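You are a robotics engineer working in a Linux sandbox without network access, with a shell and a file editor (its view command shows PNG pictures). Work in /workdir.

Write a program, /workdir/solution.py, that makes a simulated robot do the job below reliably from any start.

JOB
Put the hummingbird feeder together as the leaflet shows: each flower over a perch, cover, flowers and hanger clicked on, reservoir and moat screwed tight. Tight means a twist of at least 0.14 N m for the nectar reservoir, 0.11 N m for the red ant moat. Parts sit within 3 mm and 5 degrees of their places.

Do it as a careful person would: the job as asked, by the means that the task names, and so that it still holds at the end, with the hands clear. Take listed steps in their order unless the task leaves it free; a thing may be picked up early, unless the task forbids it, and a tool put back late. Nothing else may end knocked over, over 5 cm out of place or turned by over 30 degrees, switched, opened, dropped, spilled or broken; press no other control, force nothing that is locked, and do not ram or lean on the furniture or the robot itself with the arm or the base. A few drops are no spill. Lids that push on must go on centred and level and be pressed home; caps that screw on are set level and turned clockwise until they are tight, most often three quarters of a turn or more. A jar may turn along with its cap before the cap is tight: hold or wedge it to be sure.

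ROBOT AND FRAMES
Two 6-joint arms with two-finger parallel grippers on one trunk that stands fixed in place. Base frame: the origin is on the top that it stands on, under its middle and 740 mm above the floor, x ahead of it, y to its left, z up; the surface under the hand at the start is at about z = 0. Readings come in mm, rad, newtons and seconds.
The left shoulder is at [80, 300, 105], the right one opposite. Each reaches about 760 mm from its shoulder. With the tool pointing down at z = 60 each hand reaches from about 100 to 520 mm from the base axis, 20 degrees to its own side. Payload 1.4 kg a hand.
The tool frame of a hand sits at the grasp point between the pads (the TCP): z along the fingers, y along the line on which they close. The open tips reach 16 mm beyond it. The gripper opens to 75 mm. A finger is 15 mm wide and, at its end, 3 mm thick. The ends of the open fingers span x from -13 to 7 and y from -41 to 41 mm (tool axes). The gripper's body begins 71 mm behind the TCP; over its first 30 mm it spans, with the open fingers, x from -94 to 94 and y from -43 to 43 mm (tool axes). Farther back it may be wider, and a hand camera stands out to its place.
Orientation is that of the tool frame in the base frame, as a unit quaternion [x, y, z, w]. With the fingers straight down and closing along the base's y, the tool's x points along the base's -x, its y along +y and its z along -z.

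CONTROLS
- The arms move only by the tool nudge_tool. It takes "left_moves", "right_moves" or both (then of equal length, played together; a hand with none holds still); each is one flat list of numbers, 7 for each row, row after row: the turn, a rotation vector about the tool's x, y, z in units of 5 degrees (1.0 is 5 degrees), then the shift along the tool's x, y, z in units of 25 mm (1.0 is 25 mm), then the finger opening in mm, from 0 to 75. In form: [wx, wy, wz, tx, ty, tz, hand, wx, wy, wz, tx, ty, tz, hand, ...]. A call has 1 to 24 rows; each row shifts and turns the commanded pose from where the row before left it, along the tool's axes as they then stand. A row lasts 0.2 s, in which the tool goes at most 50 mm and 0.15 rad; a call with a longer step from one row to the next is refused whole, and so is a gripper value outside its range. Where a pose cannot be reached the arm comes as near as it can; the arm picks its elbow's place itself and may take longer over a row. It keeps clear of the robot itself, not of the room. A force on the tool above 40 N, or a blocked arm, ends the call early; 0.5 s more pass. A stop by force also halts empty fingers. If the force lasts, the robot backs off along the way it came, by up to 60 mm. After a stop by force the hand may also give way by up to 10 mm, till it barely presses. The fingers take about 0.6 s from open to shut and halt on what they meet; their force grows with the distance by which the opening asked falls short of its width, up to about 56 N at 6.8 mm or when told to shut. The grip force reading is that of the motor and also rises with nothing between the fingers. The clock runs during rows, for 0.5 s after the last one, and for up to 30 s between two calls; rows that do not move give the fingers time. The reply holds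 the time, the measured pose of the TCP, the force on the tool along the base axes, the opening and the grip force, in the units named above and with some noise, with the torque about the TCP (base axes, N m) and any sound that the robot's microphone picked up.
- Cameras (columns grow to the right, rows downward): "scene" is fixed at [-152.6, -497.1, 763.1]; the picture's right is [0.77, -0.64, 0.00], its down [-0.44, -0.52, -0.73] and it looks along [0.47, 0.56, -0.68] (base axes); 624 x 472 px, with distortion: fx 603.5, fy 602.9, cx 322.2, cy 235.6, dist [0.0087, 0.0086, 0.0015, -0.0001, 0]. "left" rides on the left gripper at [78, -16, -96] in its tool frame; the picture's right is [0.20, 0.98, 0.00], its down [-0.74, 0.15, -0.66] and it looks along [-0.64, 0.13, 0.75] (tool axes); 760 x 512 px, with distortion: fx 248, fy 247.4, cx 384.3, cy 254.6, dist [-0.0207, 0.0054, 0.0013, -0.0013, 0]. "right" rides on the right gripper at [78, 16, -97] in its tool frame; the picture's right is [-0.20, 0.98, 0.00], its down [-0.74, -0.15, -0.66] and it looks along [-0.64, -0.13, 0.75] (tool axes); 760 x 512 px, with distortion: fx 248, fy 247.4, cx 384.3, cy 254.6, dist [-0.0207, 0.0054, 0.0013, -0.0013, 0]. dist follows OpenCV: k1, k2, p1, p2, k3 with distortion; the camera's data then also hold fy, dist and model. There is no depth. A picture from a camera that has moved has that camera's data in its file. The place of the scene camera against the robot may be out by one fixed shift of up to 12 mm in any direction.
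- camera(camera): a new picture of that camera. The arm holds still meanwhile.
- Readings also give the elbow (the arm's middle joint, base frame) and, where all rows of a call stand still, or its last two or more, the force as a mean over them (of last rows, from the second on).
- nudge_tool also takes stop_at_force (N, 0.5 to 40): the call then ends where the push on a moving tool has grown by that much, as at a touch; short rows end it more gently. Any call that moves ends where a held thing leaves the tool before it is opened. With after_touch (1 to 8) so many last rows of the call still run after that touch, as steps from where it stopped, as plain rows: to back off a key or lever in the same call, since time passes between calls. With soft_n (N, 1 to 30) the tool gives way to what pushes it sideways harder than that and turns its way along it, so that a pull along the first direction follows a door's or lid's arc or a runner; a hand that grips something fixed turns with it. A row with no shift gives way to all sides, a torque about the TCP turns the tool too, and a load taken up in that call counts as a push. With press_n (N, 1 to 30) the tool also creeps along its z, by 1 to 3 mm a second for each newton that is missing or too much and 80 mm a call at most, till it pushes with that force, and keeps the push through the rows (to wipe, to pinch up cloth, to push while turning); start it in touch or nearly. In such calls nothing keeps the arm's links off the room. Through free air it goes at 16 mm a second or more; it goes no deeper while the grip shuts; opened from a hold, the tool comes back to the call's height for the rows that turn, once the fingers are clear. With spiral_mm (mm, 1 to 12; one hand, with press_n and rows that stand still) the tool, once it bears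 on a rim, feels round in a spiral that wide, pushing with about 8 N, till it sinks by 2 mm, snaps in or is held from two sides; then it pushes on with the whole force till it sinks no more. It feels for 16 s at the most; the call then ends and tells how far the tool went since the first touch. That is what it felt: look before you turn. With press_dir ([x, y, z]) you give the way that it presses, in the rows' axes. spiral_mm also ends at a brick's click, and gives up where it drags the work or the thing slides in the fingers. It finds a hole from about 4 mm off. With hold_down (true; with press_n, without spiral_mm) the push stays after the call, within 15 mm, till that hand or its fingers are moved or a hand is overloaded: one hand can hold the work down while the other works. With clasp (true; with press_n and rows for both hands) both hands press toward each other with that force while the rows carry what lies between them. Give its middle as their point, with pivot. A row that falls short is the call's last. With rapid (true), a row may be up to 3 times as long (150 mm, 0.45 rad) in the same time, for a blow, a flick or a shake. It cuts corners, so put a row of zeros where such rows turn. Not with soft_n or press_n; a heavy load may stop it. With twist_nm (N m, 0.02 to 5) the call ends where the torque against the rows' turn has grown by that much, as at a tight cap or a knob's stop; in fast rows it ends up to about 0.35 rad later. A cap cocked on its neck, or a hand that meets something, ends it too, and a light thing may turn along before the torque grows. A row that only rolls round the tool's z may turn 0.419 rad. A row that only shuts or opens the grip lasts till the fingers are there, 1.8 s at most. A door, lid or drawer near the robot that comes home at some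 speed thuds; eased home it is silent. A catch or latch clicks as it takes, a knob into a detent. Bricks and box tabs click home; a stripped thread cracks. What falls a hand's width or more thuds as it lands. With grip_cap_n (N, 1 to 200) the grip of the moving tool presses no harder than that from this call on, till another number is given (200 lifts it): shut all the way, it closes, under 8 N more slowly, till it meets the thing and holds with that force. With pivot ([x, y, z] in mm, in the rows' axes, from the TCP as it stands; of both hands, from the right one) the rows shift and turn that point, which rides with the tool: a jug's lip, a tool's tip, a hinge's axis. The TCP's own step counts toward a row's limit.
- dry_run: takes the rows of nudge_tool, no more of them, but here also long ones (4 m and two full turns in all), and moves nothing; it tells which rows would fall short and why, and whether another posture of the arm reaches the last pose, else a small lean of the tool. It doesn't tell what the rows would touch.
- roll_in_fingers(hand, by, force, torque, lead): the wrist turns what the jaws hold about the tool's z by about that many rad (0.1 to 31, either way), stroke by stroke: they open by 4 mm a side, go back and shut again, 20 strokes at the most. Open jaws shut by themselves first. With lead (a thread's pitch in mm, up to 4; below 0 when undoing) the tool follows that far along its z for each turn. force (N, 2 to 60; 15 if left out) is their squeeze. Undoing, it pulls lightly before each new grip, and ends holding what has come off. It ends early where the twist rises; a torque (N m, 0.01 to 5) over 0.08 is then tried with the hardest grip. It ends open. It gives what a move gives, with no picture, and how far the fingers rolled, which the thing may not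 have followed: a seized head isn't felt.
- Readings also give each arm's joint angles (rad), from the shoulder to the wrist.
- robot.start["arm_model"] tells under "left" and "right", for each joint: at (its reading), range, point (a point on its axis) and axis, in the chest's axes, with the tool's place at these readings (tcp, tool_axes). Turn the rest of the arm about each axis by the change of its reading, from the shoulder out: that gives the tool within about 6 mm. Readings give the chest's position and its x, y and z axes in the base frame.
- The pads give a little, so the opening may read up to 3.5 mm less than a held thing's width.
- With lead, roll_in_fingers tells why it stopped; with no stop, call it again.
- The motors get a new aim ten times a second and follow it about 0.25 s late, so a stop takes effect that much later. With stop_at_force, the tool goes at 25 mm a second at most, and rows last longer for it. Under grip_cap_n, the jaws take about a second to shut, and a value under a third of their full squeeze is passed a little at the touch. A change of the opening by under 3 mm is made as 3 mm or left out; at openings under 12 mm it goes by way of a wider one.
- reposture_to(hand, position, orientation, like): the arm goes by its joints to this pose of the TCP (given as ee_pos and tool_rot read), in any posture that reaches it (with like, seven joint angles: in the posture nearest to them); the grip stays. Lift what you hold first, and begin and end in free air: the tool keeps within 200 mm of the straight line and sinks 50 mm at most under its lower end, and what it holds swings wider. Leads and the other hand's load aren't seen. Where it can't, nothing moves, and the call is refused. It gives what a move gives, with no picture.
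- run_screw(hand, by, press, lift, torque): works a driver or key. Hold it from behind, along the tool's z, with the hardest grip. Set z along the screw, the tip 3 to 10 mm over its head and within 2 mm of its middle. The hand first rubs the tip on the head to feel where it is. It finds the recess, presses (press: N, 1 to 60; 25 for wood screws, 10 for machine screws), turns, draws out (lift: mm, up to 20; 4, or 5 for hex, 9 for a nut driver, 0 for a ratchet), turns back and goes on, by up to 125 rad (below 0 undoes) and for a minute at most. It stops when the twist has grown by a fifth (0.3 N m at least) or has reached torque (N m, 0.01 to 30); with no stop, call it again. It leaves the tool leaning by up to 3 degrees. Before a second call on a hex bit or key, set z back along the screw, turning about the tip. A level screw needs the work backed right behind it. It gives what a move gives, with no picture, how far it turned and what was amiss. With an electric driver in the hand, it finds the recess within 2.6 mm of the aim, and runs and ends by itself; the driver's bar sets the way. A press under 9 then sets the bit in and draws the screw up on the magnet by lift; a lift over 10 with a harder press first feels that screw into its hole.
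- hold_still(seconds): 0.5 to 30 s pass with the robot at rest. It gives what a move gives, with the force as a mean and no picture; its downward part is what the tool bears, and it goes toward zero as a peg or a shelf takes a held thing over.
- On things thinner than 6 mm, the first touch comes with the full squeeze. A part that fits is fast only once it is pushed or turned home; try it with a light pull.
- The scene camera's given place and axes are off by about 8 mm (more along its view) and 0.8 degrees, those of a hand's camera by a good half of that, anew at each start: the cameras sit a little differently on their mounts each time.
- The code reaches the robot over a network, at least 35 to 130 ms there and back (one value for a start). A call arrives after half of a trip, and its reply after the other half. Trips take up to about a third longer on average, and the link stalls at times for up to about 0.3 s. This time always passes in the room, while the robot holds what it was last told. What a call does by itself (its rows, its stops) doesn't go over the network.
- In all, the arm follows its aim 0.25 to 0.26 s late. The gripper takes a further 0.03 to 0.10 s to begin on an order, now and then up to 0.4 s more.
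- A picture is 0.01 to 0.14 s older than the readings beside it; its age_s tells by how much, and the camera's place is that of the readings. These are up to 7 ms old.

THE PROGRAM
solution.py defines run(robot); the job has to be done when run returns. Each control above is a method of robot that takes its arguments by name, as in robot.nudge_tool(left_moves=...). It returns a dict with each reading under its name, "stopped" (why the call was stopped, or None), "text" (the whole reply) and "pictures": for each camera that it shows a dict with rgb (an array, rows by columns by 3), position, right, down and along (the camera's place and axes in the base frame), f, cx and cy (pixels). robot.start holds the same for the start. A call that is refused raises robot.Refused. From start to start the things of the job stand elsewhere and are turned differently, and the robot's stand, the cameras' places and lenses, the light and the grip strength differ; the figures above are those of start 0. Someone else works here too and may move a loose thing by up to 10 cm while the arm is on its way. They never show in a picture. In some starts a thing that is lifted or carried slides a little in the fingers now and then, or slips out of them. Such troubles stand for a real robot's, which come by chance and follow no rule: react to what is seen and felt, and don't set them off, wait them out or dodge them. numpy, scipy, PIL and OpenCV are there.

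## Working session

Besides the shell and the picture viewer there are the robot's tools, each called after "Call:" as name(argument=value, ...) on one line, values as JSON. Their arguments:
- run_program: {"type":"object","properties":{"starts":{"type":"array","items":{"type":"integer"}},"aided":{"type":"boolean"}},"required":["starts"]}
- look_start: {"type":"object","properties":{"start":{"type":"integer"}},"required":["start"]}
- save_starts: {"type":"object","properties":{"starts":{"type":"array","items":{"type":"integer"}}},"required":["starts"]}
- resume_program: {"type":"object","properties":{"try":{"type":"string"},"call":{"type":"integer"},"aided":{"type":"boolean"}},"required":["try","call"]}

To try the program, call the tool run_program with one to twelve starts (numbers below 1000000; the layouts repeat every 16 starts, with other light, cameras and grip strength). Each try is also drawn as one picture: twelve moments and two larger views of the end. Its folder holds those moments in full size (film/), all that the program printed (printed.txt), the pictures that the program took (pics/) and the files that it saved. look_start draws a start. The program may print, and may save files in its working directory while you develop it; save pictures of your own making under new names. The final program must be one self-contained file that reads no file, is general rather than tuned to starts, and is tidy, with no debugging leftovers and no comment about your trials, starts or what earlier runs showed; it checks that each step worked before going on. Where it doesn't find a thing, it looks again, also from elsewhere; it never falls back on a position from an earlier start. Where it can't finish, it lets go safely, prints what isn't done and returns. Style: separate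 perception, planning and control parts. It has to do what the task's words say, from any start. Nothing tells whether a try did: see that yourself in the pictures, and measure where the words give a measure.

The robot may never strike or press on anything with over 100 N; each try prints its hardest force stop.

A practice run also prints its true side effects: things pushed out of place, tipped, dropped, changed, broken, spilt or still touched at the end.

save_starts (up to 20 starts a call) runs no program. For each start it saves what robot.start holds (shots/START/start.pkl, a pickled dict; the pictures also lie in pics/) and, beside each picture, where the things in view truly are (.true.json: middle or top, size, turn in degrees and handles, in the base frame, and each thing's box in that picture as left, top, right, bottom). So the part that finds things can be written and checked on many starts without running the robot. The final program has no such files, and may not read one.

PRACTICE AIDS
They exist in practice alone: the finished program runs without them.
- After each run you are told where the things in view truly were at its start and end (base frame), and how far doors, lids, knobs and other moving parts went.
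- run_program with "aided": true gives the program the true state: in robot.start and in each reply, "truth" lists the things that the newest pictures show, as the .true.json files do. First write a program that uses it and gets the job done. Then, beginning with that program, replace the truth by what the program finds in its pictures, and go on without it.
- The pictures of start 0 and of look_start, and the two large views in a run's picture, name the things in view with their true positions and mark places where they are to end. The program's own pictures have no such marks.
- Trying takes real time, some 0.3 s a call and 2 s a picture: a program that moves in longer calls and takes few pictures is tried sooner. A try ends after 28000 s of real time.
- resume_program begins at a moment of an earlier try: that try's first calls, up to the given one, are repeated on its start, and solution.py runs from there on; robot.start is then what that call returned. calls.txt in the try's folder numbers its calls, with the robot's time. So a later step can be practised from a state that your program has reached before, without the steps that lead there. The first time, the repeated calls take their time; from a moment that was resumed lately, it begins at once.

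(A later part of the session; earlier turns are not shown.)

```bash
cd /workdir && ls -la src dev && wc -l src/*.py && cat dev/build.py && cat src/00_head.py src/10_geometry.py
```

```text
dev:
total 96
drwxr-xr-x 3 agent agent 4096 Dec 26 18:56 .
drwxr-xr-x 9 agent agent 4096 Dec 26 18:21 ..
drwxr-xr-x 2 agent agent 4096 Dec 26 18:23 __pycache__
-rw-r--r-- 1 agent agent 5315 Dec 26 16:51 ba.py
-rw-r--r-- 1 agent agent 1458 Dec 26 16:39 base0.py
-rw-r--r-- 1 agent agent  301 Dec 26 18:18 build.py
-rw-r--r-- 1 agent agent  968 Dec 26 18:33 data.py
-rw-r--r-- 1 agent agent 6227 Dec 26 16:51 eng.py
-rw-r--r-- 1 agent agent 2395 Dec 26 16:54 errm.py
-rw-r--r-- 1 agent agent 4573 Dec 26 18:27 fitfing.py
-rw-r--r-- 1 agent agent  876 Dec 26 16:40 kin0.py
-rw-r--r-- 1 agent agent 4240 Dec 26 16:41 lib1.py
-rw-r--r-- 1 agent agent 7882 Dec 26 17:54 lib2.py
-rw-r--r-- 1 agent agent 3387 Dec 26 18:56 prof.py
-rw-r--r-- 1 agent agent 3732 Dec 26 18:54 replay.py
-rw-r--r-- 1 agent agent 3709 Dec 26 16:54 shapes.py
-rw-r--r-- 1 agent agent 1637 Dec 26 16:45 sheet.py
-rw-r--r-- 1 agent agent  867 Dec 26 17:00 show.py
-rw-r--r-- 1 agent agent  785 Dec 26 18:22 tape.py

src:
total 124
drwxr-xr-x 2 agent agent  4096 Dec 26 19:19 .
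drwxr-xr-x 9 agent agent  4096 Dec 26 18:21 ..
-rw-r--r-- 1 agent agent   882 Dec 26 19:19 00_head.py
-rw-r--r-- 1 agent agent  7709 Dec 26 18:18 10_geometry.py
-rw-r--r-- 1 agent agent  4583 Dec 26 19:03 20_shapes.py
-rw-r--r-- 1 agent agent  7262 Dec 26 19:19 30_kinematics.py
-rw-r--r-- 1 agent agent  7969 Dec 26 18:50 40_edges.py
-rw-r--r-- 1 agent agent 14643 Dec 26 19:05 45_search.py
-rw-r--r-- 1 agent agent 10269 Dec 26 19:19 50_filter.py
-rw-r--r-- 1 agent agent 20655 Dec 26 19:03 55_world.py
-rw-r--r-- 1 agent agent 11102 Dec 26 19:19 60_room.py
-rw-r--r-- 1 agent agent 15774 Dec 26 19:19 65_grasps.py
    20 src/00_head.py
   199 src/10_geometry.py
    92 src/20_shapes.py
   140 src/30_kinematics.py
   157 src/40_edges.py
   255 src/45_search.py
   205 src/50_filter.py
   353 src/55_world.py
   199 src/60_room.py
   310 src/65_grasps.py
  1930 total
import glob,sys
parts=[open(f).read().rstrip('\n') for f in sorted(glob.glob('/workdir/src/[0-9]*.py'))]
src='\n\n\n'.join(parts)+'\n'
open('/workdir/build/core.py','w').write(src)
if len(sys.argv)>1 and sys.argv[1]=='final': open('/workdir/solution.py','w').write(src)
print(src.count('\n'),'lines')
"""Assemble the hummingbird feeder with two arms.

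Parts of the program, in this order:
  models      geometry, the shapes of the parts, the kinematics of the arms
  perception  colour search, edge fitting, and a filter that keeps parts and arms calibrated
  planning    collision checks, grasps and regrasps, paths, viewpoints, the work spot
  control     joint-space motion, gripping, lowering, pressing, turning
  task        the steps of the leaflet, each with its check and its recovery

Lengths are in mm, forces in N, torques in N m, angles in rad unless a name says degrees.
"""
from dataclasses import dataclass, field
from functools import cached_property, lru_cache

import cv2
import numpy as np
from scipy.sparse.csgraph import dijkstra
from scipy.spatial import ConvexHull, cKDTree
from scipy.spatial.distance import cdist
from scipy.spatial.transform import Rotation
# ======================================================================================
# Models: geometry
# ======================================================================================

DEG = np.pi / 180
X, Y, Z = 0, 1, 2
UP = np.array([0.0, 0.0, 1.0])


def norm(v):
    return np.linalg.norm(v, axis=-1)


def wrap(angle, period=2 * np.pi):
    return (angle + period / 2) % period - period / 2


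def shift(offset):
    """Translation(s) as 4x4 pose(s)."""
    offset = np.asarray(offset, float)
    pose = np.tile(np.eye(4), offset.shape[:-1] + (1, 1))
    pose[..., :offset.shape[-1], 3] = offset
    return pose


def spin(angle, axis=Z):
    """Rotation(s) about a coordinate axis as 4x4 pose(s)."""
    pose = np.tile(np.eye(4), np.shape(angle) + (1, 1))
    i, j = (axis + 1) % 3, (axis + 2) % 3
    pose[..., i, i] = pose[..., j, j] = np.cos(angle)
    pose[..., j, i] = np.sin(angle)
    pose[..., i, j] = -pose[..., j, i]
    return pose


def raised(pose, height):
    return shift(np.multiply.outer(height, UP)) @ pose


def turned(pose, angle, centre):
    """The pose turned about the vertical through a point."""
    return shift(centre) @ spin(angle) @ shift(-centre) @ pose


def inverse(pose):
    result = np.zeros_like(pose)
    result[..., :3, :3] = np.swapaxes(pose[..., :3, :3], -1, -2)
    result[..., :3, 3] = -(result[..., :3, :3] @ pose[..., :3, 3:])[..., 0]
    result[..., 3, 3] = 1
    return result


def apply(pose, points):
    """Points (n, 3) or one point carried by one pose or by a stack of poses."""
    points = np.asarray(points, float)
    moved = points @ np.swapaxes(pose[..., :3, :3], -1, -2)
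    return moved + (pose[..., None, :3, 3] if points.ndim > 1 else pose[..., :3, 3])


def from_twist(twist):
    """Pose of a twist: rotation vector, then translation."""
    pose = shift(twist[3:])
    pose[:3, :3] = cv2.Rodrigues(np.array(twist[:3], float))[0]
    return pose


def to_twist(pose):
    return np.r_[Rotation.from_matrix(pose[:3, :3]).as_rotvec(), pose[:3, 3]]


def adjoint(pose):
    """Matrix that carries a twist from the pose's own frame into the outer one."""
    rotation, result = pose[:3, :3], np.zeros((6, 6))
    result[:3, :3] = result[3:, 3:] = rotation
    result[3:, :3] = np.cross(pose[:3, 3], rotation.T).T
    return result


def between(start, end, share):
    return start @ from_twist(to_twist(inverse(start) @ end) * share)


def heading(rotation):
    """Angle of the turn about the vertical that comes nearest to a rotation."""
    return np.arctan2(rotation[..., 1, 0] - rotation[..., 0, 1], rotation[..., 0, 0] + rotation[..., 1, 1])


def angle_between(a, b):
    return np.arccos(np.clip((a * b).sum(-1) / (norm(a) * norm(b)), -1, 1))


def tool_down(yaw, pitch):
    """Tool orientation: fingers down, swung forward by pitch, facing along yaw."""
    return spin(yaw) @ spin(np.pi - np.asarray(pitch), Y)


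def lattice(*axes):
    """All combinations of the values on the axes, one per row."""
    return np.stack(np.meshgrid(*axes, indexing="ij"), -1).reshape(-1, len(axes)).astype(float)


def circle(count, radius=1.0):
    angles = np.arange(count) * 2 * np.pi / count
    return np.c_[np.cos(angles), np.sin(angles)] * np.reshape(radius, (-1, 1))


def loft(rings):
    """Closed surface (vertices, triangles) over rings that run counter-clockwise."""
    rings = np.asarray(rings, float)
    count, size = rings.shape[:2]
    vertices = np.vstack([rings.reshape(-1, 3), rings[0].mean(0), rings[-1].mean(0)])
    i = np.arange(size)
    j, last = (i + 1) % size, (count - 1) * size
    faces = [np.c_[np.full(size, count * size), j, i], np.c_[np.full(size, count * size + 1), last + i, last + j]]
    for low in range(0, last, size):
        faces += [np.c_[i, j, size + j] + low, np.c_[i, size + j, size + i] + low]
    return vertices, np.vstack(faces)


def level(outline, z):
    return np.c_[outline, np.full(len(outline), z)]


def lathe(profile, sides):
    """Body of revolution about z from (radius, z) pairs."""
    return loft([level(circle(sides, radius * (1 + (np.pi / sides) ** 2 / 3)), z) for radius, z in profile])


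def box(xs, ys, zs):
    outline = [(xs[0], ys[0]), (xs[1], ys[0]), (xs[1], ys[1]), (xs[0], ys[1])]
    return loft([level(outline, z) for z in zs])


def wire(path, radius, sides=12):
    """Round wire along a path of (x, z) points."""
    path = np.insert(np.array(path, float), Y, 0, axis=1)
    tangents, across = np.gradient(path, axis=0), np.array([0, 1.0, 0])
    normals = np.cross(across, tangents / norm(tangents)[:, None])
    return loft([point + circle(sides, radius) @ [normal, across] for point, normal in zip(path, normals)])


def placed(pose, piece):
    vertices, faces = piece
    return apply(pose, vertices), faces if np.linalg.det(pose) > 0 else faces[:, ::-1]


class Shape:
    """Triangle mesh made of closed pieces, for drawing outlines and measuring distances."""

    def __init__(self, pieces, grain=1.5):
        starts = np.cumsum([0] + [len(vertices) for vertices, _ in pieces])
        self.vertices = np.vstack([vertices for vertices, _ in pieces])
        self.faces = np.vstack([faces + start for (_, faces), start in zip(pieces, starts)])
        a, b, c = self.vertices[self.faces].transpose(1, 0, 2)
        self.normals = np.cross(b - a, c - a)
        self.normals /= norm(self.normals)[:, None] + 1e-12
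        self.offsets = (self.normals * a).sum(1)
        halves = np.vstack([self.faces[:, pair] for pair in ([0, 1], [1, 2], [2, 0])])
        order = np.lexsort((halves[:, 0] > halves[:, 1], halves.max(1), halves.min(1)))
        sides = (order % len(self.faces)).reshape(-1, 2)
        bend = (self.normals[sides[:, 0]] * self.normals[sides[:, 1]]).sum(1)
        bent = bend < 0.99999
        self.edges, self.edge_faces, self.creases = halves[order][::2][bent], sides[bent], bend[bent] < 0.72
        self.low, self.high = self.vertices.min(0), self.vertices.max(0)
        self.middle = (self.low + self.high) / 2
        self.radius = norm(self.vertices - self.middle).max()
        self.grain = grain

    def facing(self, eye):
        return self.normals @ eye > self.offsets

    @lru_cache(maxsize=None)
    def samples(self, spacing):
        """Points all over the surface, about one for each cube of that size."""
        corners = self.vertices[self.faces]
        counts = np.ceil(norm(corners - np.roll(corners, 1, 1)).max(1) * 1.5 / spacing).astype(int)
        points = [self.vertices]
        for count in np.unique(counts):
            grid = lattice(np.arange(count + 1), np.arange(count + 1))
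            weights = np.c_[grid, count - grid.sum(1)][grid.sum(1) <= count] / count
            points.append((weights @ corners[counts == count]).reshape(-1, 3))
        points = np.vstack(points)
        cells = np.floor((points - self.low) / spacing) @ [1, 1 << 12, 1 << 24]
        return points[np.unique(cells, return_index=True)[1]]

    @cached_property
    def tree(self):
        return cKDTree(self.samples(self.grain), compact_nodes=False, balanced_tree=False)

    def gaps(self, points, radii, limit):
        """Distances of spheres (in the shape's frame) from the surface, up to a limit."""
        radii = np.broadcast_to(radii, points.shape[:-1])
        result = np.full(radii.shape, float(limit))
        near = norm(points - np.clip(points, self.low, self.high)) < radii + limit
        for chosen in (near & (radii <= 8), near & (radii > 8)):
            if chosen.any():
                found = self.tree.query(points[chosen], eps=0.05, distance_upper_bound=radii[chosen].max() + limit)[0]
                result[chosen] = np.minimum(found - radii[chosen], limit)
        return result
```

```bash
cd /workdir && cat src/20_shapes.py src/30_kinematics.py
```

```text
# ======================================================================================
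# Models: the parts and the other things on the table
# ======================================================================================

QUARTER = np.pi / 2
PEG_RADIUS, SPIGOT_RADIUS = 84.0, 48.5


@dataclass(frozen=True, eq=False)
class Kind:
    """A kind of thing. Its z axis points up in the finished feeder, from its foot."""
    name: str
    count: int
    shape: Shape
    colours: tuple  # from the foot up, changing at the heights in `bands`
    period: float   # the turn about z that leaves it looking the same; 0 if it is round
    tilts: tuple    # turns about x at which it rests on a table, the usual one first
    bands: tuple = ()

    def colour_at(self, points):
        return np.array(self.colours)[np.searchsorted(self.bands, points[:, Z])]

    @cached_property
    def rests(self):
        """Its poses on the table, with its middle over the origin."""
        poses = [spin(tilt * DEG, X) @ shift(-self.shape.middle) for tilt in self.tilts]
        return [raised(pose, -apply(pose, self.shape.vertices)[:, Z].min()) for pose in poses]

    def period_at(self, rest):
        """The turn about the vertical that leaves it looking the same in that resting pose."""
        return self.period if abs(rest[Z, Z]) > 0.999 else 2 * np.pi


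def fourfold(*pieces):
    return [placed(spin(k * QUARTER), piece) for k in range(4) for piece in pieces]


def basin_shape():
    return Shape([lathe([(67, 0), (67.1, 26), (64, 26), (63.6, 4.6)], 64), lathe([(5, 4.6), (5, 19.6)], 16)]
                 + fourfold(box((65, 92.2), (-8.5, 8.5), (0, 4.4)),
                            box((PEG_RADIUS - 3.4, PEG_RADIUS + 3.4), (-3.4, 3.4), (4.4, 20.8))))


def cover_shape():
    spigot = lathe([(3.7, 11.2), (3.7, 20.8), (3, 22), (1.7, 22), (1.7, 22.1)], 12)
    return Shape([lathe([(70.5, 0), (70.5, 11.2), (18.8, 11.2), (18.8, 29), (14.2, 29), (14.2, 1)], 64)]
                 + fourfold(placed(shift([SPIGOT_RADIUS]), spigot)))


def perch_shape():
    wall = circle(24)
    hole = 3.7 * wall / abs(wall).max(1)[:, None]
    bar = lathe([(1.4, -21.4), (2.45, -20.3), (2.8, -18.8), (2.8, 18.8), (2.45, 20.3), (1.4, 21.4)], 12)
    return Shape([loft([level(7.8 * wall, 0), level(7.8 * wall, 19), level(hole, 19), level(hole, 1)]),
                  placed(raised(spin(QUARTER, Y), 3.8), lathe([(2.8, 6), (2.8, 31.7)], 12)),
                  placed(shift([31.7, 0, 3.4]) @ spin(QUARTER, X), bar)], grain=1)


def hanger_shape():
    arc = np.linspace(-0.72, 3.57, 18)
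    hook = np.vstack([[0, 19], [0, 25.5], [0.8, 28.3], np.c_[13.9 * np.cos(arc), 46 + 13.9 * np.sin(arc)]])
    return Shape([lathe([(14, 0), (14, 2.8), (8.4, 2.8), (8.4, 18), (6.6, 20.5)], 24), wire(hook, 2.2)], grain=1)


def leaflet_shape():
    return Shape([placed(spin(LEAFLET_LEAN, Y), box((0, 3), (-210, 210), (1.5, LEAFLET_LENGTH))),
                  box((4, 193), (-210, 210), (0, 2))], grain=6)


LEAFLET_LEAN, LEAFLET_LENGTH = 30 * DEG, 306
RED, PINK, YELLOW, GREEN, WHITE, BLACK, TAN, CREAM = range(8)

BASIN = Kind("basin", 1, basin_shape(), (RED,), QUARTER, (0,))
BAFFLE = Kind("baffle", 1, Shape([lathe([(37.5, 0), (37.5, 2.6), (10.3, 2.6), (10.3, 18), (5.2, 18), (5.2, 1)],
                                        40)]), (WHITE,), 0, (0,))
COVER = Kind("cover", 1, cover_shape(), (RED,), QUARTER, (0,))
PERCH = Kind("perch", 4, perch_shape(), (GREEN,), 2 * np.pi, (0,))
FLOWER = Kind("flower", 4, Shape([lathe([(8.6, 0), (8.6, 14.8), (13.35, 14.8), (13.35, 22), (3.7, 22), (3.7, 22.1)],
                                        24)], grain=1), (YELLOW,), 0, (0,))
RESERVOIR = Kind("reservoir", 1, Shape([lathe([
    (13.85, 0), (13.85, 16.5), (17.3, 17), (17.5, 21.5), (29, 46.2), (29, 120.7), (24.5, 127.7), (18.7, 132.3),
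    (18.7, 134.8), (3.7, 135), (3.7, 148.3)], 32)]), (RED, PINK, RED), 0, (90,), bands=(18, 132))
MOAT = Kind("moat", 1, Shape([lathe([(24.4, 0), (24.4, 26.1), (21.4, 26.1), (21.4, 4.4), (9, 4.4), (9, 28.2),
                                     (3.85, 28.2), (3.85, 39.5)], 32)]), (RED,), 0, (0,))
HANGER = Kind("hanger", 1, hanger_shape(), (BLACK,), 2 * np.pi, (101, -101))
BLOCK = Kind("drying block", 1, Shape([box((-40, 40), (-40, 40), (0, 6.9)),
                                       lathe([(30, 6.9), (30, 26), (14.8, 26), (14.8, 6.9)], 32)]),
             (TAN,), QUARTER, (0,))
LEAFLET = Kind("leaflet", 1, leaflet_shape(), (CREAM,), 2 * np.pi, (0,))

PARTS = (BASIN, BAFFLE, COVER, PERCH, FLOWER, RESERVOIR, MOAT, HANGER)
SMALL_THINGS = PARTS + (BLOCK,)
# ======================================================================================
# Models: the arms
# ======================================================================================

SIDES = {"left": 1, "right": -1}
JOINT_AXES = (Z, Y, Y, Y, X, Z)
JOINT_PLACES = np.array([[0, 0, 105], [20, 0, 0], [0, 0, 264], [-60, 0, 245], [0, 0, 74], [0, 0, 0]], float)
TOOL_PLACE = np.array([44, 0, 166.3])
JOINT_LOW = np.array([-2.58, -1.535, 0.035, -1.535, -1.535, -2.059])
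JOINT_HIGH = np.array([2.58, 2.059, 3.054, 1.535, 1.535, 2.059])
LINK_WEIGHTS = 9.81 * np.array([0, 1.47, 0.98, 0.47, 0.4, 0.6])
LINK_CENTRES = np.array([[0, 0, 0], [0, 0, 132], [-30, 0, 122], [0, 0, 37], [0, 0, 15], [0, 0, 70]], float)


def nominal_base(side):
    return shift([60, 300 * SIDES[side], 0])


def link_frames(q):
    """Frames of the six links and of the tool, relative to the arm's base: (..., 7, 4, 4)."""
    frames, frame = [], np.eye(4)
    for joint, axis in enumerate(JOINT_AXES):
        frame = frame @ shift(JOINT_PLACES[joint]) @ spin(q[..., joint], axis)
        frames.append(frame)
    return np.stack(frames + [frame @ shift(TOOL_PLACE)], -3)


def forward(q):
    return link_frames(q)[..., 6, :, :]


def backward(tool):
    """Joint angles for tool pose(s) relative to the arm's base; NaN where out of reach."""
    x, y, z = np.moveaxis(apply(tool, -TOOL_PLACE) - JOINT_PLACES[0], -1, 0)
    pan = np.arctan2(y, x)
    hand = spin(-pan) @ tool
    tilt = (np.arctan2(hand[..., 0, 2], hand[..., 2, 2]) + 1) % (2 * np.pi) - 1
    out = np.hypot(x, y) - JOINT_PLACES[1, X] - JOINT_PLACES[4, Z] * np.sin(tilt)
    z = z - JOINT_PLACES[4, Z] * np.cos(tilt)
    upper, fore = norm(JOINT_PLACES[2:4])
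    cosine = (out ** 2 + z ** 2 - upper ** 2 - fore ** 2) / (2 * upper * fore)
    bend = np.arccos(np.where(abs(cosine) < 0.985, cosine, np.nan))
    shoulder = np.arctan2(out, z) - np.arctan2(fore * np.sin(bend), upper + fore * cosine)
    elbow = bend + np.arctan2(-JOINT_PLACES[3, X], JOINT_PLACES[3, Z])
    return np.stack([pan, shoulder, elbow, tilt - shoulder - elbow, -np.arcsin(np.clip(hand[..., 1, 2], -1, 1)),
                     np.arctan2(hand[..., 1, 0], hand[..., 1, 1])], -1)


def joint_twists(frames):
    """Twist of each joint (6 x 6, one column a joint) in the frame that the frames are given in."""
    axes = frames[np.arange(6), :3, JOINT_AXES]
    return np.c_[axes, np.cross(frames[:6, :3, 3], axes)].T


def joint_torques(frames, point, force):
    """Torques that a force at a point puts on the joints."""
    return joint_twists(frames).T @ np.r_[np.cross(point, force), force] / 1000


def gravity_torques(q):
    frames = link_frames(q)
    centres = np.einsum("lij,lj->li", frames[:6, :3, :3], LINK_CENTRES) + frames[:6, :3, 3]
    wrenches = np.c_[np.cross(UP, centres), np.tile(-UP, (6, 1))] * LINK_WEIGHTS[:, None]
    return np.triu(joint_twists(frames).T @ wrenches.T).sum(1) / 1000


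def read_joints(side, reply):
    """Motor angles from a reply, sharpened with the finer reading of the tool's position."""
    angles, sign = reply[side + "_joint angles"], -SIDES[side]
    q = np.array([sign * angles[0], angles[1], angles[3], angles[4], sign * (angles[5] - np.pi / 2), sign * angles[6]])
    frames = nominal_base(side) @ link_frames(q)
    tip, twists = frames[6, :3, 3], joint_twists(frames)
    lever = twists[3:] + np.cross(twists[:3].T, tip).T
    return q + lever.T @ np.linalg.solve(lever @ lever.T + 1e5 * np.eye(3), reply[side + "_ee_pos"] - tip)


CAMERA_PLACE = np.array([78.2, -16.4, -96.4])
# Cross-sections of a finger from its root to its tip: z and x of its front and of its back,
# then how far its inner front, outer front and outer back edges lie outside the pad.
FINGER_TIP = [(-12.1, 7, -13.7, -26.9, 0, 7.2, 6.7), (7.2, 7, 6.5, -12.8, 0, 3.8, 3.2), (15, 7, 16, -3.3, 0, 2.3, 2.3)]
FINGER_ROOTS = {
    -1: [(-62.3, -40, -63.2, -94, 4, 23.7, 24), (-61.9, 7, -58.2, -75, 4.8, 24.4, 24),
         (-54.2, 7, -54.3, -45, 2.6, 24.5, 22)],
    1: [(-73, 7, -70, -75, 4, 25, 24), (-65, 7, -58, -75, 4, 22.8, 24), (-48.3, 7, -53.3, -55.8, 2.6, 22.6, 22)]}


def mirror(sign):
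    """The right hand is the left one mirrored along the tool's y."""
    return np.diag([1.0, sign, 1, 1])


@lru_cache(maxsize=64)
def hand_shapes(side, width):
    """The fingers and the gripper's body in the tool frame."""
    pad = width / 2
    fingers = [placed(mirror(sign * SIDES[side]), loft([
        [(xb, pad, zb), (xf, pad + inner, zf), (xf, pad + outer, zf), (xb, pad + back, zb)]
        for zf, xf, zb, xb, inner, outer, back in root + FINGER_TIP])) for sign, root in FINGER_ROOTS.items()]
    body = [box((-94, -5), (-46, 46), (-100, -71)), box((-25, 9), (pad - 34, pad + 27), (-85, -65))]
    return Shape(fingers), Shape([placed(mirror(SIDES[side]), piece) for piece in body])


def beads(start, end, count, radius):
    """A row of spheres, each as x, y, z and radius."""
    return np.c_[np.linspace(start, end, count), np.full(count, radius)]


LINK_SPHERES = {
    0: np.vstack([beads((0, 0, -70), (0, 0, -35), 2, 42), beads((20, -12, 0), (20, 12, 0), 2, 42)]),
    1: np.vstack([beads((0, 0, 45), (0, 0, 220), 6, 36), beads((0, -14, 264), (0, 14, 264), 2, 44)]),
    2: np.vstack([beads((-30, 0, 20), (-60, 0, 55), 2, 46), beads((-60, 0, 95), (-60, 0, 215), 5, 35),
                  beads((-60, -12, 245), (-60, 12, 245), 2, 38)]),
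    3: np.vstack([beads((-10, 0, 38), (0, 0, 74), 2, 38), beads((-58, 0, 74), (-30, 0, 74), 2, 39)]),
    5: beads((0, 0, 25), (0, 0, 55), 2, 35)}
POLE_SPHERES = np.vstack([beads((0, 0, 18), (0, 0, 18), 1, 50), beads((0, 0, 60), (0, 0, 60), 1, 36),
                          beads((-13, 0, 95), (-165, 0, 547), 14, 26), beads((-160, 0, 590), (-115, 0, 650), 2, 60)])
BASE_SPHERES = len(LINK_SPHERES[0])
UPPER_SPHERES = BASE_SPHERES + len(LINK_SPHERES[1])
FINGER_SPHERES = 66
PLATE = Shape([box((-36, 36), (-100, 100), (0, 4))])


@lru_cache(maxsize=256)
def hand_spheres(side, width):
    """Spheres that cover the hand in the tool frame: the fingers first, from their tips back."""
    finger = np.vstack([beads((-1, 1.3, 13.5), (4.5, 1.3, 13.5), 3, 2.4), beads((-8, 1.8, 7), (4.2, 1.8, 7), 4, 2.8),
                        beads((-14, 2.4, 0), (3.6, 2.4, 0), 5, 3.4), beads((-19, 3.2, -7.5), (3, 3.2, -7.5), 5, 4.2),
                        beads((-24, 4.6, -16), (2, 4.6, -16), 4, 5.8), beads((-30, 7.2, -27), (0, 7.2, -27), 4, 8),
                        beads((-38, 10.5, -40), (-2, 10.5, -40), 3, 11), beads((-82, 13, -59), (-4, 13, -57), 5, 14)])
    finger[:, Y] += width / 2
    body = np.vstack([np.c_[lattice(np.linspace(-76, -12, 3), np.linspace(-28, 28, 3), [-86]), np.full(9, 21)],
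                      beads((12, -8, -104), (58, -14, -104), 4, 9), beads((81, -16, -101), (81, -16, -101), 1, 19)])
    fingers = np.stack([finger, finger * [1, -1, 1, 1]], 1).reshape(-1, 4)
    return np.vstack([fingers, body * [1, SIDES[side], 1, 1]])


def link_spheres(frames):
    """Centres (..., n, 3) and radii of the spheres that cover the links."""
    return (np.concatenate([apply(frames[..., link, :, :], spheres[:, :3]) for link, spheres in LINK_SPHERES.items()], -2),
            np.concatenate([spheres[:, 3] for spheres in LINK_SPHERES.values()]))
```

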